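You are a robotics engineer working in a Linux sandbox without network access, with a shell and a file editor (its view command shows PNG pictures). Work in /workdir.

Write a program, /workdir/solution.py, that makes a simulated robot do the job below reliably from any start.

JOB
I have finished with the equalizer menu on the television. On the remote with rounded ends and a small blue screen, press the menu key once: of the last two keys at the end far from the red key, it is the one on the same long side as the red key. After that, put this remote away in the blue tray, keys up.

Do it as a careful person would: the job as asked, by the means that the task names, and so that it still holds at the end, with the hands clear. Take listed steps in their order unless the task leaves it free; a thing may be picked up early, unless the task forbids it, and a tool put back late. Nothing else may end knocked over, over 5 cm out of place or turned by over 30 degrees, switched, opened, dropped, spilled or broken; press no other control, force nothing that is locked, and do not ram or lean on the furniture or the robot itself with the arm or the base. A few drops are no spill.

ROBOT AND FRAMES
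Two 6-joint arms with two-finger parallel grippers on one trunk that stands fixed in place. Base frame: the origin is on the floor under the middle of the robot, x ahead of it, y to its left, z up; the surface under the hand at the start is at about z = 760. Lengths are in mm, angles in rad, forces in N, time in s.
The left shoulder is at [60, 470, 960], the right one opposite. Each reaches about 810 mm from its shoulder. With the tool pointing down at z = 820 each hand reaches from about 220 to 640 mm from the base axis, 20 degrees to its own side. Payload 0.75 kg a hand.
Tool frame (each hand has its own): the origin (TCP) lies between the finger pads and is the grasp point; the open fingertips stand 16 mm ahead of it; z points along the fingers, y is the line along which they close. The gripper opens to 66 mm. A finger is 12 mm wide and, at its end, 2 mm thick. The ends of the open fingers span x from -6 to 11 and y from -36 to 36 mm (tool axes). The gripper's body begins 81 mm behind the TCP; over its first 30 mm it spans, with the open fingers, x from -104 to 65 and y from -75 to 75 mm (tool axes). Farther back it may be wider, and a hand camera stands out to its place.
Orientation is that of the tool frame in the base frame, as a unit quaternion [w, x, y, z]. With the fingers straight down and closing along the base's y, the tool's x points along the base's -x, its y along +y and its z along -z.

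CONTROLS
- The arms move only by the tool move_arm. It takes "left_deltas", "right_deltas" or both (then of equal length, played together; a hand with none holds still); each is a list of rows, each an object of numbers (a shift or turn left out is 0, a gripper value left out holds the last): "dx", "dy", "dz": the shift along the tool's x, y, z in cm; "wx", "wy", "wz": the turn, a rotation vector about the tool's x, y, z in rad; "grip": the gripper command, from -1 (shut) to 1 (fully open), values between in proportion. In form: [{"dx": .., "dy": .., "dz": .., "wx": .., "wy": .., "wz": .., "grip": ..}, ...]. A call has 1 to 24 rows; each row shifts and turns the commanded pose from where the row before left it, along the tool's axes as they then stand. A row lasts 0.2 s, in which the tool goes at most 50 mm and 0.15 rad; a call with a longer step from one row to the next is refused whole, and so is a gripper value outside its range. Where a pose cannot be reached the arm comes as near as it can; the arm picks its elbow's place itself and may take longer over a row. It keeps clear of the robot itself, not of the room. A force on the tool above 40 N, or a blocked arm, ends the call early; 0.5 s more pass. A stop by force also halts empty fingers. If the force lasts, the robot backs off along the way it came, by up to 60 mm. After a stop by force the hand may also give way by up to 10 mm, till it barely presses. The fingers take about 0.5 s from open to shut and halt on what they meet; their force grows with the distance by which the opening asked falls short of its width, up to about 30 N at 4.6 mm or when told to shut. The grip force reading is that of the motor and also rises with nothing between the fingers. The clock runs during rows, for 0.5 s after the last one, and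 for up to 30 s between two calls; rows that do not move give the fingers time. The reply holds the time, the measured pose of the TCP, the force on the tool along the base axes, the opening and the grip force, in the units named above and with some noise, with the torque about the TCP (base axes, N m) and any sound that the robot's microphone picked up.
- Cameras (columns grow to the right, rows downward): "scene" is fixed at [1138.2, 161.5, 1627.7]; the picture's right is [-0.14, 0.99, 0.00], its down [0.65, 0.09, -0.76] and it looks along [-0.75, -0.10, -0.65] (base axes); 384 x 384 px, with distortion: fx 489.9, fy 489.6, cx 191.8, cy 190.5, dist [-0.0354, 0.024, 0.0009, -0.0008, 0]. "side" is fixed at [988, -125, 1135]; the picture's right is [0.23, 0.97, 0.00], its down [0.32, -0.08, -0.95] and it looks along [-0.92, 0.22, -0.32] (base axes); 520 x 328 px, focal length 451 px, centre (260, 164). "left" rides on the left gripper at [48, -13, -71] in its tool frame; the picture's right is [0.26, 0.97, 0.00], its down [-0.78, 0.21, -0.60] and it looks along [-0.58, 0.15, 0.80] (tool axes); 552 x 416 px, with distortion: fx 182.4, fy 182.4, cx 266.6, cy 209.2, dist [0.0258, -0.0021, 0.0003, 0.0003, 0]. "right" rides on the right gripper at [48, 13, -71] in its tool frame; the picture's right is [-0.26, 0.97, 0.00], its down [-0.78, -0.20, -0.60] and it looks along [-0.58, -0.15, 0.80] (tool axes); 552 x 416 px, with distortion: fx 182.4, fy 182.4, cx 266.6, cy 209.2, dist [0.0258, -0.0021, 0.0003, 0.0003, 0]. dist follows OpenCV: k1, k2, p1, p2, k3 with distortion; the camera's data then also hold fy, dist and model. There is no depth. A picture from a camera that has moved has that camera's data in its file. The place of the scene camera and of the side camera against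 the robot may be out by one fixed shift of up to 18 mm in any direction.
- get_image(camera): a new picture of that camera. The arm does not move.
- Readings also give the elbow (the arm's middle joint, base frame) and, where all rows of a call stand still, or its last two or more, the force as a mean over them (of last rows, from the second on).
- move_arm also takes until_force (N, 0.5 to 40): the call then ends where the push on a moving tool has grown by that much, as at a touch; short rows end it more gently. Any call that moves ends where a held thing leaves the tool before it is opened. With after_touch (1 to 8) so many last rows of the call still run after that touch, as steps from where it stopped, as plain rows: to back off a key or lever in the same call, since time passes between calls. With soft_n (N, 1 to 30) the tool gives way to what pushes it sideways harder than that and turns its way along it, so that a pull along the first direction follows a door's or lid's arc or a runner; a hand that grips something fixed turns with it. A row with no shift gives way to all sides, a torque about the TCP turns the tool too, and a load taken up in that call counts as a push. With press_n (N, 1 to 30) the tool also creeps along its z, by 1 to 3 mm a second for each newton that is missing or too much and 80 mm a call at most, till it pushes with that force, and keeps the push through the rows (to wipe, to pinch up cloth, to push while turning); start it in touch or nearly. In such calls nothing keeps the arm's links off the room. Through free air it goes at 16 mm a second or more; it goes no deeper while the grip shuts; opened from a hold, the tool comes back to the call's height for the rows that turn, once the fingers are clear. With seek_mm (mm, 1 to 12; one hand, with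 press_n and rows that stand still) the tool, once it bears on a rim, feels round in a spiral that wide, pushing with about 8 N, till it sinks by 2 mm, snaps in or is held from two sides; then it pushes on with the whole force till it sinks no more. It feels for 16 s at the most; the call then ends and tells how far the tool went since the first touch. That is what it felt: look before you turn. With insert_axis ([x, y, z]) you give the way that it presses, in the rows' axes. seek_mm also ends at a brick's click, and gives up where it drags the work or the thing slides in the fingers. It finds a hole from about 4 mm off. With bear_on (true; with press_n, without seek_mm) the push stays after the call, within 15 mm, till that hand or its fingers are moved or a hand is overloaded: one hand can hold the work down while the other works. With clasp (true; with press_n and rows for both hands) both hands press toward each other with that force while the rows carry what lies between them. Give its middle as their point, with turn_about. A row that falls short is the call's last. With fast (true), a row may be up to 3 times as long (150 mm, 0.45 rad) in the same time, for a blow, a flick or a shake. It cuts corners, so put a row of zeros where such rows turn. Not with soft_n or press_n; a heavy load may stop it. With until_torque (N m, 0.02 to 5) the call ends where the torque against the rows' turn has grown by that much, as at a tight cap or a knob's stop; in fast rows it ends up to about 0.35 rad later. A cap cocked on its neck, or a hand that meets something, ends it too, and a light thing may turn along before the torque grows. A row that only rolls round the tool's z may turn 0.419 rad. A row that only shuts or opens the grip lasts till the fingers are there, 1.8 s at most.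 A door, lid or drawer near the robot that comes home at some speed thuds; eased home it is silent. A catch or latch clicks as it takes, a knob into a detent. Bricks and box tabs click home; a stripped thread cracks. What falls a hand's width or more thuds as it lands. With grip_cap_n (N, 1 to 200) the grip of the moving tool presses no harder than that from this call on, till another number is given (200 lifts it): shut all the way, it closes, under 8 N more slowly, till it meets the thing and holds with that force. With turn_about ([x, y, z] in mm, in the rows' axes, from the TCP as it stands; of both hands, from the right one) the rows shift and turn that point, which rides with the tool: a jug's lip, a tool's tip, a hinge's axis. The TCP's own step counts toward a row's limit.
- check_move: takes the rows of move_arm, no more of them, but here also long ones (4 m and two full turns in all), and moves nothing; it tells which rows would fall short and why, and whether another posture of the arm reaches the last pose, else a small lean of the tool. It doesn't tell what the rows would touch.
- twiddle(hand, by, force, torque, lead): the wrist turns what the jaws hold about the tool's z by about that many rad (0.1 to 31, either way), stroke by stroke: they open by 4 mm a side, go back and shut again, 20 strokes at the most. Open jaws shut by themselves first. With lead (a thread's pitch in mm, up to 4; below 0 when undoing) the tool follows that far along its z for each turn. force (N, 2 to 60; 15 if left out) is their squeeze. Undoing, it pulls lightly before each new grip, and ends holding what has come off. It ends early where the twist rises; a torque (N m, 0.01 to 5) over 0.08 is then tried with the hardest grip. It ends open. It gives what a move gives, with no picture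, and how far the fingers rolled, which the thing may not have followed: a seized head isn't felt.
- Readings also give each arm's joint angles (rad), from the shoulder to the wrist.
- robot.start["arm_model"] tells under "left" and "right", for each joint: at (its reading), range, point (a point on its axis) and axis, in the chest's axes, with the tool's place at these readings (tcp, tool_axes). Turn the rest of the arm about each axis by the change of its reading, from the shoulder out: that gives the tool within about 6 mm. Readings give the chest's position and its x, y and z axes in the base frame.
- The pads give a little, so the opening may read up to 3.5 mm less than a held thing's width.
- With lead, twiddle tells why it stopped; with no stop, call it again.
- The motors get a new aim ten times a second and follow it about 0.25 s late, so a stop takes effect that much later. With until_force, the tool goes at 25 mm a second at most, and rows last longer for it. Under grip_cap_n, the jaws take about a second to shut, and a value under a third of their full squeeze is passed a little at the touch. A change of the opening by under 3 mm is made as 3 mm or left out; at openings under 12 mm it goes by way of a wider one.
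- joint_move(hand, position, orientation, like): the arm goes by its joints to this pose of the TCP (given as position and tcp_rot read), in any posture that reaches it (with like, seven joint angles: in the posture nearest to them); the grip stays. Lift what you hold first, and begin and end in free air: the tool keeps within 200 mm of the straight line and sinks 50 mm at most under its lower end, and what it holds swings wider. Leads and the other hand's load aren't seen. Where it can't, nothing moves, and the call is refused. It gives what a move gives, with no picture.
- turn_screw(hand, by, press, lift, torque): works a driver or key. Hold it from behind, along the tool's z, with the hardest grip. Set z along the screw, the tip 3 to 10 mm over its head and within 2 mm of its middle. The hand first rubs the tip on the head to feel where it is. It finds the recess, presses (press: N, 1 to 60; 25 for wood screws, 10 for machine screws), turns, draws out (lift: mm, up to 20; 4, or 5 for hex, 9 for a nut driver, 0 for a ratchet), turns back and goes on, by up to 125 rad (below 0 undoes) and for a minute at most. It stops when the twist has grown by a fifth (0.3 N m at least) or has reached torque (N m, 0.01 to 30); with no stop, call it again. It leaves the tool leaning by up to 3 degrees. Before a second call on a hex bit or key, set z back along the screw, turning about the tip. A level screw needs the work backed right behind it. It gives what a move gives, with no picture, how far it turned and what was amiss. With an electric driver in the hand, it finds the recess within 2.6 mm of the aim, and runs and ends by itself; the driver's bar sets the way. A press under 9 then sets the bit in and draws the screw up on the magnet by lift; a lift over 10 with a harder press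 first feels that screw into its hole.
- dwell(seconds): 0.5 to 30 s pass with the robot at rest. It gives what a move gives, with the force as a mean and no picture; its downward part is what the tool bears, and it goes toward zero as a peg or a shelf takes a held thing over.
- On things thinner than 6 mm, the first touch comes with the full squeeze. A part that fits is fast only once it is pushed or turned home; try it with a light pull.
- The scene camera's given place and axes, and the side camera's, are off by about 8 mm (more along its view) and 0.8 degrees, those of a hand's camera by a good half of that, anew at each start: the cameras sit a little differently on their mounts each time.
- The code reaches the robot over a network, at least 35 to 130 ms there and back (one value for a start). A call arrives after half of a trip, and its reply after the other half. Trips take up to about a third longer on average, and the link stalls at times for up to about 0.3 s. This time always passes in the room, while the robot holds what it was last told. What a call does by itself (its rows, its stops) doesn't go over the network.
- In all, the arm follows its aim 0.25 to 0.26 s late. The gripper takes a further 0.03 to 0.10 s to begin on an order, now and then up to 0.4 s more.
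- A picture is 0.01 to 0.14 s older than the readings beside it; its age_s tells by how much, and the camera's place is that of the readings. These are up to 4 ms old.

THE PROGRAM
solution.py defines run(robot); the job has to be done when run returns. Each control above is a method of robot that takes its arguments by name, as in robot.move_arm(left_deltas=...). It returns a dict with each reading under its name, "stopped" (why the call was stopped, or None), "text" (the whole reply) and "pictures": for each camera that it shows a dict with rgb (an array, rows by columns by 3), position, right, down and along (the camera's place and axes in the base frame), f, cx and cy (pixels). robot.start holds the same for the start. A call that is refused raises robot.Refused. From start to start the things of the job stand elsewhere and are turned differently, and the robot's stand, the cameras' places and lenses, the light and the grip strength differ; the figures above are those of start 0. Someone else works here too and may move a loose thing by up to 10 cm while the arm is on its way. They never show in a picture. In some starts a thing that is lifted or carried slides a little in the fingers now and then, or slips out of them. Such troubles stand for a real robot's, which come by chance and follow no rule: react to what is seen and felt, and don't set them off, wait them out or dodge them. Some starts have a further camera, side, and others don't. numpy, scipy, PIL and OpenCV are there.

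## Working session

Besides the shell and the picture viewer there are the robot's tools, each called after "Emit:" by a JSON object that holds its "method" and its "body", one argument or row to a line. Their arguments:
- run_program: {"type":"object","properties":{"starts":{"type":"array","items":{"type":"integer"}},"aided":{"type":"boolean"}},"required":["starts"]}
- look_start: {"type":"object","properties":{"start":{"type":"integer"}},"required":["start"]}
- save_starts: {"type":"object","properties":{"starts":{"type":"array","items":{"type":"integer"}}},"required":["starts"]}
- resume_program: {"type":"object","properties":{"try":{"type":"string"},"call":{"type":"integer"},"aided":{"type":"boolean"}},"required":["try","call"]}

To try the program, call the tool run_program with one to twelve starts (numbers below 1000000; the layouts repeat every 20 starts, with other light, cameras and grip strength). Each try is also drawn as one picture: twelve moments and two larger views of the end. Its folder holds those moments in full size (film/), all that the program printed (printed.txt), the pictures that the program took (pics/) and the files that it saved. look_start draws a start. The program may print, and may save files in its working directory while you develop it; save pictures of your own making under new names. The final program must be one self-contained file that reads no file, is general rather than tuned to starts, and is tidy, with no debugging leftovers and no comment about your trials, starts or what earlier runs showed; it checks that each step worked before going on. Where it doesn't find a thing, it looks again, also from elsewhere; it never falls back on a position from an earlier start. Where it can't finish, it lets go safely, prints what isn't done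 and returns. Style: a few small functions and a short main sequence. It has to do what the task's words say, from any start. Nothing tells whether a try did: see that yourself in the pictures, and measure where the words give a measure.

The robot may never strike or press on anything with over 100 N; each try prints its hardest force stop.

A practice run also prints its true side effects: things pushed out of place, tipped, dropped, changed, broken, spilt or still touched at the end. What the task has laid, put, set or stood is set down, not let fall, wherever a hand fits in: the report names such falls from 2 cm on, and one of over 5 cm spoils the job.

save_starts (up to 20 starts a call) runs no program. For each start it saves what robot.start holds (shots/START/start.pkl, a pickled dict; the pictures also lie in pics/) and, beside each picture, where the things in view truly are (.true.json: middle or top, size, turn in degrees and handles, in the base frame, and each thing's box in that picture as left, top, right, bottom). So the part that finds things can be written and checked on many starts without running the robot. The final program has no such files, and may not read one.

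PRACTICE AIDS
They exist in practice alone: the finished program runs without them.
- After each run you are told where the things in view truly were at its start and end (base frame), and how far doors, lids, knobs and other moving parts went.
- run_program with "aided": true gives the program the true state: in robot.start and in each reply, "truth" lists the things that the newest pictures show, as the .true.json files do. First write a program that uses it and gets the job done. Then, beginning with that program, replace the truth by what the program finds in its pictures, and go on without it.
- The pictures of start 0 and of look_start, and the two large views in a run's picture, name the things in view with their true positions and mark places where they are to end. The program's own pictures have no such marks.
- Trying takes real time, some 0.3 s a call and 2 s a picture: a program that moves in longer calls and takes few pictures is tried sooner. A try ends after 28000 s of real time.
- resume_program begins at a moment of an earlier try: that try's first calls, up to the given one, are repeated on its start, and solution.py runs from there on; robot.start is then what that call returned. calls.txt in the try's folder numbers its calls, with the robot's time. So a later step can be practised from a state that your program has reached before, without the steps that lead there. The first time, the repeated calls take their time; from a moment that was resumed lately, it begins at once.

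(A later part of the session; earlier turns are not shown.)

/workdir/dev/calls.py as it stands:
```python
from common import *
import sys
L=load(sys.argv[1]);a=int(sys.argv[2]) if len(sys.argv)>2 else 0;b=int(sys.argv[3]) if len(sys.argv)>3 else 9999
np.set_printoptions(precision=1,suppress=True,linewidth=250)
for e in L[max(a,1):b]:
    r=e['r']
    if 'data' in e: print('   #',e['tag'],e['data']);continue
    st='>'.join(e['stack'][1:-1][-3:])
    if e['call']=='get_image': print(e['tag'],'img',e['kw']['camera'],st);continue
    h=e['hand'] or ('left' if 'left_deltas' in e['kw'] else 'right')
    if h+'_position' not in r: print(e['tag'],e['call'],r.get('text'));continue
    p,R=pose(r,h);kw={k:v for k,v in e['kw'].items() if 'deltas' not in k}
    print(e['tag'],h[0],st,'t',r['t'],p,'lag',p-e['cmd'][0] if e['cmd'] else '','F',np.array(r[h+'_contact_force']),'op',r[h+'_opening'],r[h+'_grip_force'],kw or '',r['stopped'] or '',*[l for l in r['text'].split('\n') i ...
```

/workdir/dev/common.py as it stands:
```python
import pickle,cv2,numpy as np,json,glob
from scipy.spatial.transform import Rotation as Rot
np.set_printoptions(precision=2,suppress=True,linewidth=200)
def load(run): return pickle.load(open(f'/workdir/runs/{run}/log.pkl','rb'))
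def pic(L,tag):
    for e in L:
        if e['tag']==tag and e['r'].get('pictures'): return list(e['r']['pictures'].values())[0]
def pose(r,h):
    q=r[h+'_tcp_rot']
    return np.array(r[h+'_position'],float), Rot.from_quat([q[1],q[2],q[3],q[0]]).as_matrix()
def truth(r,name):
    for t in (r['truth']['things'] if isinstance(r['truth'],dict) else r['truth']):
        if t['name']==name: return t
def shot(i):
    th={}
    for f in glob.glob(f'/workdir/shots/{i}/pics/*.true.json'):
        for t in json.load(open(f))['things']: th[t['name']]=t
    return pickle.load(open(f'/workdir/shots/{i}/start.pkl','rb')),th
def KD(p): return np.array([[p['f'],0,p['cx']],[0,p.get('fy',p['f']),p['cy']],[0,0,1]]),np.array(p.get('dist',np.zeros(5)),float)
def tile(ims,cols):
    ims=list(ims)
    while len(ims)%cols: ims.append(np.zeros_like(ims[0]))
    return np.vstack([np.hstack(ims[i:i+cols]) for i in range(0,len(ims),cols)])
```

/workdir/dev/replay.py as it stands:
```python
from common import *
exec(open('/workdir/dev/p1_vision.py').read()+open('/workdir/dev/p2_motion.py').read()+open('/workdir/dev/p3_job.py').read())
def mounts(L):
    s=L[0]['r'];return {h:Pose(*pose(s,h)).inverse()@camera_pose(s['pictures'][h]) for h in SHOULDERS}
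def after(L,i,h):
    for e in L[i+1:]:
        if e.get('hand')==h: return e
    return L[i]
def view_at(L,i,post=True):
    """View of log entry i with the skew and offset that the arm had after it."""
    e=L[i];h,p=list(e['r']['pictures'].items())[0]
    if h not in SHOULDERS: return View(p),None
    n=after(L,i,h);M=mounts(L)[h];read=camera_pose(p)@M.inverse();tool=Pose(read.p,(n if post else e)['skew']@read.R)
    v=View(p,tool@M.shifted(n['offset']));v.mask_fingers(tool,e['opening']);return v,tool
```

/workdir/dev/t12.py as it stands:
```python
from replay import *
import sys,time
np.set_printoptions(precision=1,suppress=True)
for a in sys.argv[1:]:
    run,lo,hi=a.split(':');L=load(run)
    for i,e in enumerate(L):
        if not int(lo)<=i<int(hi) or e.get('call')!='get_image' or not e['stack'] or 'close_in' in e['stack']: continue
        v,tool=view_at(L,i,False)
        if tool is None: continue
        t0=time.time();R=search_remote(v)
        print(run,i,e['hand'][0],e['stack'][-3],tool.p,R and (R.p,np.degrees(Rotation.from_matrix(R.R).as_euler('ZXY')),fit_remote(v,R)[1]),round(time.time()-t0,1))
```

Emit:
{"method": "run_program", "body": {
  "starts": [7,9,12]
}}

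```text
start 7: the program ran to its end; ended at 182 s after 153 calls; force stops 0; side effects: none; picture: runs/014_start7/film.png
truly, at the start (base frame, mm): universal remote menu key middle [377.0, -85.0, 779.0], slid to -0.0 (shut 0.0, open 1.0); universal remote middle [386.0, -20.0, 769.0], turned 4.0 degrees; blue parts tray top [380.0, 230.0, 764.0], turned 0.0 degrees; universal remote quieter key middle [374.0, -65.0, 779.0], slid to -0.0 (shut 0.0, open 1.0); universal remote left key middle [373.0, -49.0, 779.0], slid to -0.0 (shut 0.0, open 1.0); universal remote aspect key middle [372.0, -33.0, 779.0], slid to -0.0 (shut 0.0, open 1.0); universal remote down key middle [389.0, -64.0, 779.0], slid to -0.0 (shut 0.0, open 1.0); universal remote up key middle [387.0, -32.0, 779.0], slid to -0.0 (shut 0.0, open 1.0); universal remote louder key middle [404.0, -63.0, 779.0], slid to -0.0 (shut 0.0, open 1.0); universal remote right key middle [403.0, -47.0, 779.0], slid to -0.0 (shut 0.0, open 1.0); universal remote mute key middle [403.0, -83.0, 779.0], slid to -0.0 (shut 0.0, open 1.0); universal remote av key middle [402.0, -31.0, 779.0], slid to -0.0 (shut 0.0, open 1.0); universal remote power key middle [369.0, 51.0, 779.0], slid to -0.0 (shut 0.0, open 1.0); universal remote source key middle [395.0, 53.0, 779.0], slid to -0.0 (shut 0.0, open 1.0); parts tray middle [380.0, 230.0, 785.0], turned 0.0 degrees; light pen plug middle [486.0, -199.0, 767.0], turned 0.0 degrees
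truly, at the end (base frame, mm): universal remote menu key middle [372.0, 160.0, 783.0], slid to -0.0 (shut 0.0, open 1.0); universal remote middle [385.0, 224.0, 773.0], turned 0.0 degrees; blue parts tray top [380.0, 231.0, 764.0], turned 0.0 degrees; universal remote up key middle [385.0, 212.0, 783.0], slid to -0.0 (shut 0.0, open 1.0); universal remote aspect key middle [370.0, 212.0, 783.0], slid to -0.0 (shut 0.0, open 1.0); universal remote av key middle [400.0, 212.0, 783.0], slid to -0.0 (shut 0.0, open 1.0); universal remote power key middle [372.0, 296.0, 783.0], slid to -0.0 (shut 0.0, open 1.0); universal remote source key middle [398.0, 296.0, 783.0], slid to -0.0 (shut 0.0, open 1.0); parts tray middle [380.0, 231.0, 785.0], turned 0.0 degrees; universal remote left key middle [370.0, 196.0, 783.0], slid to -0.0 (shut 0.0, open 1.0); universal remote right key middle [400.0, 196.0, 783.0], slid to -0.0 (shut 0.0, open 1.0); universal remote down key middle [385.0, 180.0, 783.0], slid to -0.0 (shut 0.0, open 1.0); universal remote quieter key middle [370.0, 180.0, 783.0], slid to -0.0 (shut 0.0, open 1.0); universal remote louder key middle [400.0, 180.0, 783.0], slid to -0.0 (shut 0.0, open 1.0); universal remote mute key middle [398.0, 160.0, 783.0], slid to -0.0 (shut 0.0, open 1.0); power adapter middle [598.0, 254.0, 811.0], turned -78.0 degrees
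truly, parts that move: universal remote menu key slides from 0 (shut) to 1 (open) mm: -0 at the start, -0 to -0 on the way, -0 at the end; universal remote quieter key slides from 0 (shut) to 1 (open) mm: -0 at the start, -0 to -0 on the way, -0 at the end; universal remote left key slides from 0 (shut) to 1 (open) mm: -0 at the start, -0 to -0 on the way, -0 at the end; universal remote aspect key slides from 0 (shut) to 1 (open) mm: -0 at the start, -0 to -0 on the way, -0 at the end; universal remote down key slides from 0 (shut) to 1 (open) mm: -0 at the start, -0 to -0 on the way, -0 at the end; universal remote up key slides from 0 (shut) to 1 (open) mm: -0 at the start, -0 to -0 on the way, -0 at the end; universal remote louder key slides from 0 (shut) to 1 (open) mm: -0 at the start, -0 to -0 on the way, -0 at the end; universal remote right key slides from 0 (shut) to 1 (open) mm: -0 at the start, -0 to -0 on the way, -0 at the end
Trying again: stopped in row 5 (left hand): the held thing left the tool; the commanded pose is now the measured one
Trying again: dropped at 0.90 of leg 2
Trying again: the remote is no longer where it was
Trying again: stopped in row 2 (right hand): the held thing left the tool; the commanded pose is now the measured one
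Done: the menu key is pressed once and the remote lies in the tray.

start 9: the program ran to its end; ended at 83 s after 74 calls; force stops 0; side effects: remote was dropped, not set down; universal remote was let fall 6 cm into its place; picture: runs/014_start9/film.png
truly, at the start (base frame, mm): universal remote menu key middle [367.0, -136.0, 779.0], slid to -0.0 (shut 0.0, open 1.0); universal remote middle [359.0, -71.0, 769.0], turned 18.0 degrees; blue parts tray top [380.0, 180.0, 764.0], turned 0.0 degrees; parts tray middle [380.0, 180.0, 785.0], turned 0.0 degrees; universal remote source key middle [349.0, 1.0, 779.0], slid to -0.0 (shut 0.0, open 1.0); universal remote power key middle [324.0, -7.0, 779.0], slid to -0.0 (shut 0.0, open 1.0); universal remote quieter key middle [358.0, -118.0, 779.0], slid to -0.0 (shut 0.0, open 1.0); universal remote left key middle [353.0, -102.0, 779.0], slid to -0.0 (shut 0.0, open 1.0); universal remote down key middle [373.0, -113.0, 779.0], slid to -0.0 (shut 0.0, open 1.0); universal remote aspect key middle [348.0, -87.0, 779.0], slid to -0.0 (shut 0.0, open 1.0); universal remote mute key middle [391.0, -128.0, 779.0], slid to -0.0 (shut 0.0, open 1.0); universal remote louder key middle [387.0, -108.0, 779.0], slid to -0.0 (shut 0.0, open 1.0); universal remote up key middle [363.0, -82.0, 779.0], slid to -0.0 (shut 0.0, open 1.0); universal remote right key middle [382.0, -93.0, 779.0], slid to -0.0 (shut 0.0, open 1.0); universal remote av key middle [377.0, -78.0, 779.0], slid to -0.0 (shut 0.0, open 1.0); television plug middle [629.0, 76.0, 857.0], turned -78.0 degrees
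truly, at the end (base frame, mm): universal remote menu key middle [378.0, 109.0, 783.0], slid to -0.0 (shut 0.0, open 1.0); universal remote middle [389.0, 173.0, 773.0], turned 2.0 degrees; blue parts tray top [380.0, 180.0, 764.0], turned 0.0 degrees; universal remote aspect key middle [375.0, 161.0, 783.0], slid to -0.0 (shut 0.0, open 1.0); universal remote up key middle [390.0, 161.0, 783.0], slid to -0.0 (shut 0.0, open 1.0); universal remote av key middle [404.0, 161.0, 783.0], slid to -0.0 (shut 0.0, open 1.0); universal remote left key middle [375.0, 145.0, 783.0], slid to -0.0 (shut 0.0, open 1.0); universal remote right key middle [405.0, 145.0, 783.0], slid to -0.0 (shut 0.0, open 1.0); parts tray middle [380.0, 180.0, 785.0], turned 0.0 degrees; universal remote quieter key middle [375.0, 129.0, 783.0], slid to -0.0 (shut 0.0, open 1.0); universal remote down key middle [390.0, 129.0, 783.0], slid to -0.0 (shut 0.0, open 1.0); universal remote louder key middle [405.0, 129.0, 783.0], slid to -0.0 (shut 0.0, open 1.0); universal remote power key middle [374.0, 245.0, 783.0], slid to -0.0 (shut 0.0, open 1.0); universal remote source key middle [400.0, 245.0, 783.0], slid to -0.0 (shut 0.0, open 1.0); universal remote mute key middle [404.0, 109.0, 783.0], slid to -0.0 (shut 0.0, open 1.0); power adapter middle [598.0, 203.0, 811.0], turned -78.0 degrees
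truly, parts that move: universal remote menu key slides from 0 (shut) to 1 (open) mm: -0 at the start, -0 to -0 on the way, -0 at the end; universal remote source key slides from 0 (shut) to 1 (open) mm: -0 at the start, -0 to -0 on the way, -0 at the end; universal remote power key slides from 0 (shut) to 1 (open) mm: -0 at the start, -0 to -0 on the way, -0 at the end; universal remote quieter key slides from 0 (shut) to 1 (open) mm: -0 at the start, -0 to -0 on the way, -0 at the end; universal remote left key slides from 0 (shut) to 1 (open) mm: -0 at the start, -0 to -0 on the way, -0 at the end; universal remote down key slides from 0 (shut) to 1 (open) mm: -0 at the start, -0 to -0 on the way, -0 at the end; universal remote aspect key slides from 0 (shut) to 1 (open) mm: -0 at the start, -0 to -0 on the way, -0 at the end; universal remote mute key slides from 0 (shut) to 1 (open) mm: -0 at the start, -0 to -0 on the way, -0 at the end
Trying again: dropped at 0.99 of leg 2
Done: the menu key is pressed once and the remote lies in the tray.

start 12: the program ran to its end; ended at 116 s after 102 calls; force stops 0; side effects: none; picture: runs/014_start12/film.png
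truly, at the start (base frame, mm): universal remote menu key middle [449.0, -194.0, 779.0], slid to -0.0 (shut 0.0, open 1.0); universal remote middle [466.0, -131.0, 769.0], turned -3.0 degrees; blue parts tray top [430.0, 130.0, 764.0], turned 0.0 degrees; universal remote quieter key middle [449.0, -174.0, 779.0], slid to -0.0 (shut 0.0, open 1.0); universal remote left key middle [449.0, -158.0, 779.0], slid to -0.0 (shut 0.0, open 1.0); universal remote aspect key middle [450.0, -142.0, 779.0], slid to -0.0 (shut 0.0, open 1.0); universal remote down key middle [464.0, -175.0, 779.0], slid to -0.0 (shut 0.0, open 1.0); universal remote mute key middle [475.0, -196.0, 779.0], slid to -0.0 (shut 0.0, open 1.0); universal remote up key middle [465.0, -143.0, 779.0], slid to -0.0 (shut 0.0, open 1.0); universal remote louder key middle [478.0, -176.0, 779.0], slid to -0.0 (shut 0.0, open 1.0); parts tray middle [430.0, 130.0, 785.0], turned 0.0 degrees; universal remote right key middle [479.0, -160.0, 779.0], slid to -0.0 (shut 0.0, open 1.0); universal remote av key middle [480.0, -144.0, 779.0], slid to -0.0 (shut 0.0, open 1.0); universal remote power key middle [457.0, -58.0, 779.0], slid to -0.0 (shut 0.0, open 1.0); universal remote source key middle [483.0, -60.0, 779.0], slid to -0.0 (shut 0.0, open 1.0); light pen plug middle [536.0, -299.0, 767.0], turned 0.0 degrees
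truly, at the end (base frame, mm): universal remote menu key middle [424.0, 59.0, 783.0], slid to -0.0 (shut 0.0, open 1.0); universal remote middle [437.0, 123.0, 773.0], turned 0.0 degrees; blue parts tray top [435.0, 129.0, 764.0], turned 0.0 degrees; universal remote up key middle [437.0, 111.0, 783.0], slid to -0.0 (shut 0.0, open 1.0); universal remote av key middle [452.0, 111.0, 783.0], slid to -0.0 (shut 0.0, open 1.0); universal remote aspect key middle [422.0, 111.0, 783.0], slid to -0.0 (shut 0.0, open 1.0); universal remote right key middle [452.0, 95.0, 783.0], slid to -0.0 (shut 0.0, open 1.0); universal remote left key middle [422.0, 95.0, 783.0], slid to -0.0 (shut 0.0, open 1.0); parts tray middle [435.0, 129.0, 785.0], turned 0.0 degrees; universal remote down key middle [437.0, 79.0, 783.0], slid to -0.0 (shut 0.0, open 1.0); universal remote louder key middle [452.0, 79.0, 783.0], slid to -0.0 (shut 0.0, open 1.0); universal remote quieter key middle [422.0, 79.0, 783.0], slid to -0.0 (shut 0.0, open 1.0); universal remote source key middle [450.0, 195.0, 783.0], slid to -0.0 (shut 0.0, open 1.0); universal remote power key middle [424.0, 195.0, 783.0], slid to -0.0 (shut 0.0, open 1.0); universal remote mute key middle [450.0, 59.0, 783.0], slid to -0.0 (shut 0.0, open 1.0); power adapter middle [648.0, 153.0, 811.0], turned -78.0 degrees
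truly, parts that move: universal remote menu key slides from 0 (shut) to 1 (open) mm: -0 at the start, -0 to -0 on the way, -0 at the end; universal remote quieter key slides from 0 (shut) to 1 (open) mm: -0 at the start, -0 to -0 on the way, -0 at the end; universal remote left key slides from 0 (shut) to 1 (open) mm: -0 at the start, -0 to -0 on the way, -0 at the end; universal remote aspect key slides from 0 (shut) to 1 (open) mm: -0 at the start, -0 to -0 on the way, -0 at the end; universal remote down key slides from 0 (shut) to 1 (open) mm: -0 at the start, -0 to -0 on the way, -0 at the end; universal remote mute key slides from 0 (shut) to 1 (open) mm: -0 at the start, -0 to -0 on the way, -0 at the end; universal remote up key slides from 0 (shut) to 1 (open) mm: -0 at the start, -0 to -0 on the way, -0 at the end; universal remote louder key slides from 0 (shut) to 1 (open) mm: -0 at the start, -0 to -0 on the way, -0 at the end
Trying again: dropped at 0.60 of leg 2
Done: the menu key is pressed once and the remote lies in the tray.
```

```bash
cd /workdir/dev; python3 calls.py 014_start7 36 150 | grep -E "pick_up>grip t|the held|#|place_in|carry>grip|carry>carry" | grep -v stance| cut -c1-150; python3 t12.py 014_start7:74:125
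```

```text
40 l carry_to_tray>pick_up>grip t 38.1 [382.8 -19.7 781.5] lag [1.7 2.6 2.3] F [-9.6 15.3  5.4] op 49.6 24.1  
45 l steer>move>play t 42.9 [387.   83.6 863.1] lag [ -1.    1.8 -12.7] F [ 3.6 -3.   2. ] op 0.0 18.8  stopped in row 5 (left hand): the held thing l
   # scene {'p': array([378., 220.])}
   # scene {'p': array([378., 220.])}
   # hover {'jump': array([-24., -18.,  -4.]), 'yaw': -1}
67 l carry_to_tray>pick_up>grip t 66.4 [345.9  28.6 807.7] lag [ 2.5 -1.6  5.6] F [-7.2 12.7  2. ] op 49.6 24.5  
71 l carry_to_tray>carry>grip t 70.8 [380.5  80.4 860.2] lag [ -2.1   0.3 -11.4] F [ 8.3 -9.4 -4.6] op 53.6 0.0  
72 l carry_to_tray>carry>grip t 71.9 [380.6  80.3 860.6] lag [ -2.    0.2 -11. ] F [ 2.4 -2.7 -6.1] op 0.0 19.1  
   # scene {'p': array([378., 220.])}
   # scene {'p': array([378., 220.])}
   # scene {'p': array([378., 220.])}
   # place {'p': array([368., -18., 780.]), 'yaw': -9, 'tray': array([390., 228., 754.]), 'src': array([427.,  13., 805.])}
   # hover {'jump': array([-13.,   6.,  -6.]), 'yaw': 2}
103 r hand_over>pick_up>grip t 107.7 [419.1  27.2 802.7] lag [ 0.5  0.4 -1.4] F [-15.8 -17.4   4.4] op 49.6 23.8  
104 r steer>move>play t 109.5 [413.   21.7 826.3] lag [ -4.7  -3.4 -26.3] F [-4.5 -4.3  0.7] op 0.0 18.8  stopped in row 2 (right hand): the held thin
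105 r withdraw>shift>play t 110.4 [412.3  18.2 831.7] lag [ -2.   60.8 -88.3] F [-14.7 -15.5   3.6] op 0.0 19.0  stopped in row 1 (right hand): the he
   # scene {'p': array([378., 220.])}
   # place {'p': array([368., -18., 780.]), 'yaw': -10, 'tray': array([392., 228., 753.]), 'src': array([418.,   9., 805.])}
   # hover {'jump': array([-13.,   7.,  -6.]), 'yaw': 2}
126 r hand_over>pick_up>grip t 133.1 [410.2  24.4 802.8] lag [1.4 2.  0.1] F [-13.1 -14.1   3.8] op 49.6 23.9  
   # scene {'p': array([378., 220.])}
   # scene {'p': array([378., 220.])}
014_start7 75 l find_remote [379.8  95.5 908. ] (array([390. ,  44.8, 809.4]), array([-8.1, 18.9,  2.3]), 12) 3.4
014_start7 79 l measure_tray [ 309.1  216.7 1006.1] None 5.6
014_start7 83 l hover [395.1  64.4 930.7] (array([418.4,  21.7, 806. ]), array([-7.8, 16.2,  1.7]), 12) 1.0
014_start7 84 l find_remote [395.3  64.  930.7] (array([419.9,  20.4, 804.5]), array([-7.8, 15.5,  1.9]), 12) 0.9
014_start7 89 r hand_over [ 333.5  -88.3 1010.2] None 6.3
014_start7 92 r hover [421.2 -44.3 897.3] (array([414.1,  19.4, 799.5]), array([-7. , 16. ,  2.4]), 12) 1.4
014_start7 108 r find_remote [411.1 -39.2 902. ] (array([405.5,  13.7, 798.6]), array([-8.4, 15.4,  2.5]), 12) 2.1
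014_start7 112 r hand_over [ 328.4  -84.3 1010.3] (array([417.1,   8.8, 804.3]), array([-9.9, 16.6, -0.1]), 9) 3.6
014_start7 115 r hover [411.9 -48.7 897.1] (array([405. ,  15.7, 798.9]), array([-8.2, 15.6,  2.8]), 12) 1.5
```

```bash
cd /workdir && cat dev/build.sh && cat dev/p1_vision.py
```

```text
#!/bin/sh
cd /workdir/dev
if [ "$1" = final ]; then cat p1_vision.py p2_motion.py p3_job.py > ../solution.py; else cat p1_vision.py p2_motion.py p3_job.py devlog.py > ../solution.py; fi
python3 -m py_compile ../solution.py && rm -rf ../__pycache__ && wc -l ../solution.py
"""Press the menu key of the remote once, then lay the remote in the blue tray.

Lengths are in mm. The hand cameras are first set right against the fingertips that they see.
The remote is then measured by its key labels and the tray by its outline, so that every
approach is steered by where the thing lies relative to the fingers.
"""
import contextlib
import itertools

import cv2
import numpy as np
from scipy.ndimage import distance_transform_edt, label, map_coordinates
from scipy.optimize import least_squares
from scipy.spatial import ConvexHull
from scipy.spatial.transform import Rotation

TABLE_Z = 760.0
UP = np.array([0.0, 0.0, 1.0])

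# The remote's frame: origin in the middle at the height of the key tops, y toward the red key.
REMOTE_HALF, REMOTE_CORNER, REMOTE_HEIGHT = np.array([25.0, 92.0]), 20.0, 20.0
KEYS = np.array([(x, y, 0.0) for y, row in [(-64, (-13, 13)), (-44, (-15, 0, 15)), (-28, (-15, 15)),
                                            (-12, (-15, 0, 15)), (72, (-13, 13))] for x in row])
MENU_KEY, RED_KEY = KEYS[0], KEYS[-2]
SCREEN_MIDDLE, SCREEN_HALF = np.array([0.0, 27.5, -2.0]), np.array([14.0, 20.0])

# The tray's frame: origin in the middle of its underside, y along its length.
TRAY_HALF, TRAY_CORNER, TRAY_HEIGHT, TRAY_FLOOR = np.array([85.0, 120.0]), 14.0, 50.0, 4.0

# The middle of the fingertips in the tool frame, and half of their width.
TIP, TIP_HALF = np.array([4.5, 0.0, 16.0]), 5.2
WRIST = np.array([0.0, 0.0, -200.0])
ROW_KEYS = ("dx", "dy", "dz", "wx", "wy", "wz")

SHOULDERS = {"left": np.array([60.0, 470.0, 960.0]), "right": np.array([60.0, -470.0, 960.0])}
REACH, MOST_ROLL = 558.0, 2.6       # shoulder to wrist, and the wrist's roll either way
SLACK = 28.0                        # how far the aim goes before the tool turns from up to down
OPEN = 64.0
HOVER, CLEAR_Z = 110.0, 920.0
OVER_TABLE, OVER_RIM, TIP_CLEARANCE = 20.0, TRAY_HEIGHT + 18, 3.0
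PRESS_DEPTH, TOUCH_FORCE = 6.0, 6.5

# Grips as (lean in degrees, offset from the middle): those that fit into the tray, and those that reach farther.
GRIP_Y = 8.0
TRAY_GRIPS = [(0, 0), (7, 0), (14, 0), (20, 0), (20, 8)]
FAR_GRIPS = [(26, 8), (32, 8), (38, 8), (38, 30)]
SURVEY = [(x, y, TABLE_Z) for y in (-100, 100, -330, 330) for x in (370, 500)]


# ---------------------------------------------------------------- geometry

class Pose:
    """A place p and an orientation R."""

    def __init__(self, p, R):
        self.p, self.R = np.array(p, float), np.array(R, float)

    def __call__(self, points):
        return np.asarray(points, float) @ self.R.T + self.p

    def __matmul__(self, other):
        return Pose(self(other.p), self.R @ other.R)

    def inverse(self):
        return Pose(-self.R.T @ self.p, self.R.T)

    def shifted(self, by):
        return Pose(self.p + by, self.R)

    def nudged(self, by):
        """Shifted by by[:3] and turned by by[3:], both in its own axes."""
        return self @ Pose(by[:3], turn(by[3:]))

    @property
    def yaw(self):
        return np.arctan2(-self.R[0, 1], self.R[1, 1])

    @property
    def tilt(self):
        return np.arccos(np.clip(self.R[2, 2], -1, 1))


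def turn(vector):
    return Rotation.from_rotvec(vector).as_matrix()


def turn_vector(R):
    return Rotation.from_matrix(R).as_rotvec()


def bearing(vector):
    return np.arctan2(vector[1], vector[0])


def wrapped(angle):
    return (angle + np.pi) % (2 * np.pi) - np.pi


def level(x, y, z, yaw):
    return Pose([x, y, z], turn(yaw * UP))


def grid(xs, ys, z=0.0):
    x, y = np.meshgrid(xs, ys, indexing="ij")
    return np.stack([x, y, np.full(x.shape, float(z))], -1)


def span(half, step):
    return np.arange(-half, half + step / 2, step)


def outline(half, corner):
    """Points around a rounded rectangle in the xy plane."""
    angles = np.radians(np.add.outer([0, 90, 180, 270], np.linspace(0, 90, 4))).ravel()
    middles = np.repeat([(1, 1), (-1, 1), (-1, -1), (1, -1)], 4, axis=0) * (half - corner)
    return np.c_[middles + corner * np.c_[np.cos(angles), np.sin(angles)], np.zeros(len(angles))]


def outline_distance(points, half, corner):
    """Distance from a rounded rectangle in the xy plane, below zero inside."""
    beyond = np.abs(points[..., :2]) - (half - corner)
    return np.linalg.norm(np.maximum(beyond, 0), axis=-1) + np.minimum(beyond.max(-1), 0) - corner


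# ---------------------------------------------------------------- pictures

def camera_pose(picture):
    return Pose(picture["position"], Rotation.from_matrix(
        np.transpose([picture[name] for name in ("right", "down", "along")])).as_matrix())


class View:
    """A picture with its camera and its masks of table, of blue and of the hand's own fingers."""

    def __init__(self, picture, camera=None):
        self.rgb = np.asarray(picture["rgb"])
        self.camera = camera or camera_pose(picture)
        self.focal = np.array([picture["f"], picture.get("fy", picture["f"])], float)
        self.centre = np.array([picture["cx"], picture["cy"]], float)
        self.dist = np.array(picture.get("dist", np.zeros(5)), float)
        smooth = cv2.GaussianBlur(self.rgb.astype(np.float32) / 255, (0, 0), 0.8)
        hue, saturation, value = cv2.split(cv2.cvtColor(smooth, cv2.COLOR_RGB2HSV))
        coloured = (saturation > 0.22) & (saturation * value > 0.085)
        self.table = (coloured & (hue > 145) & (hue < 197)).astype(np.float32)
        self.blue = (coloured & (hue >= 197) & (hue < 270)).astype(np.float32)
        self.fingers = np.zeros(hue.shape, np.uint8)

    def mask_fingers(self, tool, opening):
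        for side in (1, -1):
            corners = np.vstack([(end, end + 1.8 * (root - end)) for root, end in finger_flanks(opening)])
            hull = cv2.convexHull(self.project(tool(corners * [1, side, 1])).astype(np.int32))
            cv2.fillConvexPoly(self.fingers, hull, 1)
        self.fingers = cv2.dilate(self.fingers, np.ones((3, 3), np.uint8))
        self.table[self.fingers > 0], self.blue[self.fingers > 0] = 0.5, 0.0

    def project(self, points):
        local = self.camera.inverse()(points)
        flat = local[..., :2] / np.maximum(local[..., 2:], 1.0)
        r2 = np.minimum((flat ** 2).sum(-1, keepdims=True), 6.0)
        k1, k2, p1, p2, k3 = self.dist
        tangent = np.array([p2, p1])
        bent = flat * (1 + r2 * (k1 + r2 * (k2 + r2 * k3)) + 2 * (flat @ tangent)[..., None]) + r2 * tangent
        return np.where(local[..., 2:] > 1.0, bent * self.focal + self.centre, -1e4)

    def rays(self, pixels):
        flat = (pixels - self.centre) / self.focal
        if len(flat):
            flat = cv2.undistortPoints(flat[:, None], np.eye(3), self.dist)[:, 0]
        return np.c_[flat, np.ones(len(flat))] @ self.camera.R.T

    def sample(self, image, points, outside=0.0):
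        """The image's values where these points of the room show."""
        pixels = np.moveaxis(self.project(points), -1, 0)[::-1]
        return map_coordinates(image, pixels, order=1, cval=outside, output=np.float32)

    def shows(self, points):
        return self.sample(self.fingers, points, outside=1) == 0


def finger_flanks(opening):
    """The two long edges that outline one finger, each from 30 mm up the finger to its tip."""
    near, far = TIP + [TIP_HALF, opening / 2 + 0.3, 0], TIP + [-TIP_HALF, opening / 2, 0]
    return (near + [6.2, 12.7, -30], near), (far + [-9.4, 2.3, -30], far)


def finger_edges(opening):
    """Points on the edges that outline both fingertips, and the way each edge runs."""
    (near_root, near), (far_root, far) = finger_flanks(opening)
    edges = [(near, near_root), (far, near), (far_root, far)]
    steps = np.linspace(0.12, 0.88, 8)[:, None]
    points = np.vstack([a + steps * (b - a) for a, b in edges])
    runs = np.vstack([np.tile(b - a, (len(steps), 1)) for a, b in edges])
    return np.vstack([points, points * [1, -1, 1]]), np.vstack([runs, runs * [-1, 1, -1]])


def camera_offset(view, tool, opening):
    """How far the hand camera sits from its given place (tool axes), and how well that is seen."""
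    points, runs = finger_edges(opening)
    ahead = view.project(tool(points + 0.01 * runs)) - view.project(tool(points))
    outward = ahead[:, ::-1] * [1, -1] / np.linalg.norm(ahead, axis=1, keepdims=True)
    bright = np.log(cv2.GaussianBlur(view.rgb[..., 1].astype(np.float32), (0, 0), 0.8) + 30)
    best = np.zeros(3)
    for half, step, reach in [(16, 1.0, 2.0), (2, 0.4, 1.0), (0.6, 0.15, 1.0)]:
        offsets = best + np.array(list(itertools.product(span(half, step), repeat=3)))
        pixels = view.project(tool(points - offsets[:, None]))
        outer, inner = (map_coordinates(bright, (pixels + side * outward).transpose(2, 0, 1)[::-1], order=1)
                        for side in (reach, -reach))
        contrast = np.clip(outer - inner, -0.2, 0.8)
        index = contrast.mean(1).argmax()
        best = offsets[index]
    return best, np.mean(contrast[index] > 0.15)


def match_outline(view, mask, half, corner, z, margin):
    """Level poses at height z where the mask is filled within this outline and not around it."""
    step = 4.0
    points = grid(np.arange(60, 800, step), np.arange(-800, 800, step), z)
    filled = view.sample(mask, points, outside=0.5)
    reach = step * np.ceil((np.linalg.norm(half) + 20) / step)
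    patch = grid(span(reach, step), span(reach, step))
    yaws, scores = np.radians(np.arange(-90, 90, 5)), []
    for yaw in yaws:
        distance = outline_distance(patch @ turn(yaw * UP), half, corner)
        inside, around = distance < -3, (distance > margin) & (distance < margin + 14)
        scores.append(cv2.filter2D(filled, -1, inside / inside.sum() - around / around.sum()))
    score, which = np.max(scores, 0), np.argmax(scores, 0)
    found = []
    while len(found) < 4 and score.max() > 0.35:
        at = np.unravel_index(score.argmax(), score.shape)
        found.append(level(*points[at], yaws[which[at]]))
        score[np.linalg.norm(points - points[at], axis=-1) < 45] = 0
    return found


def remote_candidates(view, raised=0.0):
    """Level poses, that far above the table, of the things that have the remote's outline, best first."""
    flank = TABLE_Z + raised + REMOTE_HEIGHT - 6
    return [pose.shifted(6 * UP)
            for pose in match_outline(view, 1 - view.table - view.blue, REMOTE_HALF, REMOTE_CORNER, flank, 6)]


def label_map(view, pose, step):
    """The remote's face seen from above, with only the small white marks left."""
    points = grid(span(48, step), span(120, step))
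    white = view.sample(view.rgb[..., 1].astype(np.float32), pose(points))
    size = int(6 / step) | 1
    white = cv2.GaussianBlur(white, (0, 0), 0.5 / step)
    marks = cv2.morphologyEx(white, cv2.MORPH_TOPHAT, np.ones((size, size), np.uint8))
    return points, marks


def match_key_pattern(view, guess, reach):
    """The pose near the guess at which the pattern of keys lies best on the white marks."""
    points, marks = label_map(view, guess, 1.0)
    spots = cv2.GaussianBlur(marks, (0, 0), 1.6) - cv2.GaussianBlur(marks, (0, 0), 5.0)
    spots = np.tanh(spots / 20)
    shifts = grid(span(reach, 1.0), span(reach, 1.0)).reshape(-1, 1, 3)
    best = (-np.inf, guess)
    for yaw, scale in itertools.product(np.radians(span(reach / 2, 1.5)), 1 + span(0.15, 0.03)):
        keys = scale * KEYS @ turn(yaw * UP).T + shifts
        at = np.clip(np.rint(keys[..., :2] - points[0, 0, :2]).astype(int), 0, np.array(spots.shape) - 1)
        scores = spots[at[..., 0], at[..., 1]].sum(1)
        if scores.max() > best[0]:
            pose = guess.nudged(np.r_[shifts[scores.argmax(), 0], yaw * UP])
            best = (scores.max(), Pose(view.camera.p + (pose.p - view.camera.p) / scale, pose.R))
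    return best[1]


def label_middles(view, pose):
    """The keys whose labels show near where the pose puts them, and the labels' pixels."""
    points, marks = label_map(view, pose, 0.5)
    keys, pixels = [], []
    for key in KEYS:
        if not view.shows(pose(key + grid([-5, 5], [-3, 3]))).all():
            continue
        near = np.abs(points - key).max(-1) < 10
        spots, mark, middle = points[near], marks[near], key
        for _ in range(4):
            window = np.all(np.abs(spots - middle) < [5.2, 3.2, 1], -1)
            peak = mark[window].max(initial=1.0)
            weight = np.maximum(mark - 0.35 * peak, 0) * window + 1e-9
            middle = weight @ spots / weight.sum()
        if peak > 25:
            keys.append(key)
            pixels.append(view.project(pose(middle)))
    return np.array(keys), np.array(pixels)


def fit_remote(view, guess, reach=9, firmness=40):
    """The remote's pose from its key labels and how many of them agree, or (None, 0)."""
    pose = match_key_pattern(view, guess, reach)
    for _ in range(3):
        keys, pixels = label_middles(view, pose)
        if len(keys) < 5:
            return None, 0

        def misfit(change):
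            moved = pose.nudged(change)
            lean = (guess.R.T @ moved.R[:, 2])[:2]
            return np.r_[(view.project(moved(keys)) - pixels).ravel(), lean * firmness]

        result = least_squares(misfit, np.zeros(6), loss="soft_l1", f_scale=0.4, x_scale=[1, 1, 1, .01, .01, .01])
        pose = pose.nudged(result.x)
    pixel = np.linalg.norm(pose(keys) - view.camera.p, axis=1) / view.focal[0]
    agree = int(np.sum(np.linalg.norm(result.fun[:-2].reshape(-1, 2), axis=1) * pixel < 1.1))
    face = pose(grid(span(14, 7), span(80, 4), -2))
    on_table = np.mean(view.sample(view.table * (view.rgb[..., 1] > 70), face) > 0.5)
    in_view = view.shows(pose(KEYS)).sum()
    sound = agree >= max(5, 0.6 * in_view) and on_table < 0.04 and pose.R[:, 2] @ guess.R[:, 2] > np.cos(0.3)
    return (pose, agree) if sound else (None, 0)


def screen_is_lit(view, remote):
    points = remote(SCREEN_MIDDLE + grid(span(SCREEN_HALF[0], 2), span(SCREEN_HALF[1], 2)))
    return np.mean(view.sample(view.blue, points)) > 0.25


def has_screen_and_red_key(view, remote):
    """Tells the remote from others with rows of keys: its red key, and no labels where its screen is."""
    patch = remote(RED_KEY + grid(span(6, 1.5), span(4.5, 1.5)))
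    red, green = (view.sample(view.rgb[..., channel].astype(np.float32), patch) for channel in (0, 1))
    points, marks = label_map(view, remote, 1.0)
    screen = np.all(np.abs(points - SCREEN_MIDDLE)[..., :2] < SCREEN_HALF, -1)
    bare = screen_is_lit(view, remote) or np.mean(marks[screen] > 25) < 0.05
    return bare and (np.mean(red > 1.3 * green + 15) > 0.25 or not view.shows(patch).all())


def search_remote(view):
    """The remote's pose in a hand camera's picture, be it flat on the table, leaning or on the rim, or None."""
    for raised, pitches in [(0, [0]), (30, [0.3, -0.3]), (TRAY_HEIGHT, [0])]:
        for spot in remote_candidates(view, raised):
            guesses = [Pose(spot.p, spot.R @ turn([pitch, 0, 0]) @ turn(yaw * UP))
                       for pitch in pitches for yaw in (0, np.pi)]
            pose, agree = max((fit_remote(view, guess, 18, 8) for guess in guesses), key=lambda fit: fit[1])
            if agree >= 9 and pose.p[2] > TABLE_Z - 5 and has_screen_and_red_key(view, pose):
                return pose
    return None


def blue_border(view):
    """The rays to the pixels where blue borders on the table, as sideways run per unit of fall."""
    border = (view.blue > 0) & (cv2.dilate(view.table, np.ones((3, 3), np.uint8)) == 1)
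    rays = view.rays(np.argwhere(border)[::2, ::-1])
    rays = rays[rays[:, 2] < -0.3]
    return rays[:, :2] / -rays[:, 2:]


def tray_gaps(view, border, tray):
    """How far outside the tray's outline each ray of the border passes, at the height of the rim."""
    ring = outline(TRAY_HALF, TRAY_CORNER)
    relative = tray(np.vstack([ring + 2 * UP, ring + (TRAY_HEIGHT - 1) * UP])) - view.camera.p
    sides = ConvexHull(relative[:, :2] / -relative[:, 2:]).equations
    return (border @ sides[:, :2].T + sides[:, 2]).max(1) * -relative[-1, 2]


def fit_tray(view, border, guess):
    """The tray's pose near the guess and how many rays of the border agree, or (None, 0)."""
    near = border[np.abs(tray_gaps(view, border, guess)) < 50]
    if len(near) < 30:
        return None, 0

    def misfit(change, scale, firmness):
        tray = guess.nudged(change)
        gaps = tray_gaps(view, near, tray) / scale
        unlikely = np.r_[tray.p[2] - TABLE_Z, 200 * tray.R[:2, 2]]
        return np.r_[scale * np.sign(gaps) * np.sqrt(np.log1p(gaps ** 2)), firmness * unlikely]

    change = np.zeros(6)
    for stage in [(12.0, 10.0), (4.0, 1.0), (2.0, 0.3)]:
        change = least_squares(misfit, change, args=stage, x_scale=[1, 1, 1, .01, .01, .01], max_nfev=20).x
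    tray = guess.nudged(change)
    agreeing = border[np.abs(tray_gaps(view, border, tray)) < 4]
    fall = view.camera.p[2] - tray.p[2] - TRAY_HEIGHT
    on_rim = tray.inverse()(view.camera.p + fall * np.c_[agreeing, -np.ones(len(agreeing))])
    sides_seen = np.sum(np.abs(on_rim[:, :2]) < TRAY_HALF - 25, axis=0)
    inside = tray(grid(span(TRAY_HALF[0] - 10, 10), span(TRAY_HALF[1] - 10, 10), TRAY_HEIGHT))
    sound = sides_seen.min() >= 8 and tray.tilt < 0.15 and np.mean(view.sample(view.table, inside) > 0.9) < 0.04
    return (tray, len(agreeing)) if sound else (None, 0)


def search_tray(view, guess=None):
    """The tray's pose, or None. Where the picture leaves a choice, the one near the guess is taken."""
    border = blue_border(view)
    best, most = fit_tray(view, border, guess) if guess else (None, 0)
    most *= 1.25
    mask = np.where(view.blue + view.table > 0.7, view.blue, 0.5)
    for spot in match_outline(view, mask, TRAY_HALF, TRAY_CORNER, TABLE_Z + 0.7 * TRAY_HEIGHT, 10)[:2]:
        for yaw in spot.yaw + np.radians([0, 45, 90, 135]):
            tray, agree = fit_tray(view, border, level(*spot.p[:2], TABLE_Z, yaw))
            if agree > most:
                best, most = tray, agree
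    return best
```

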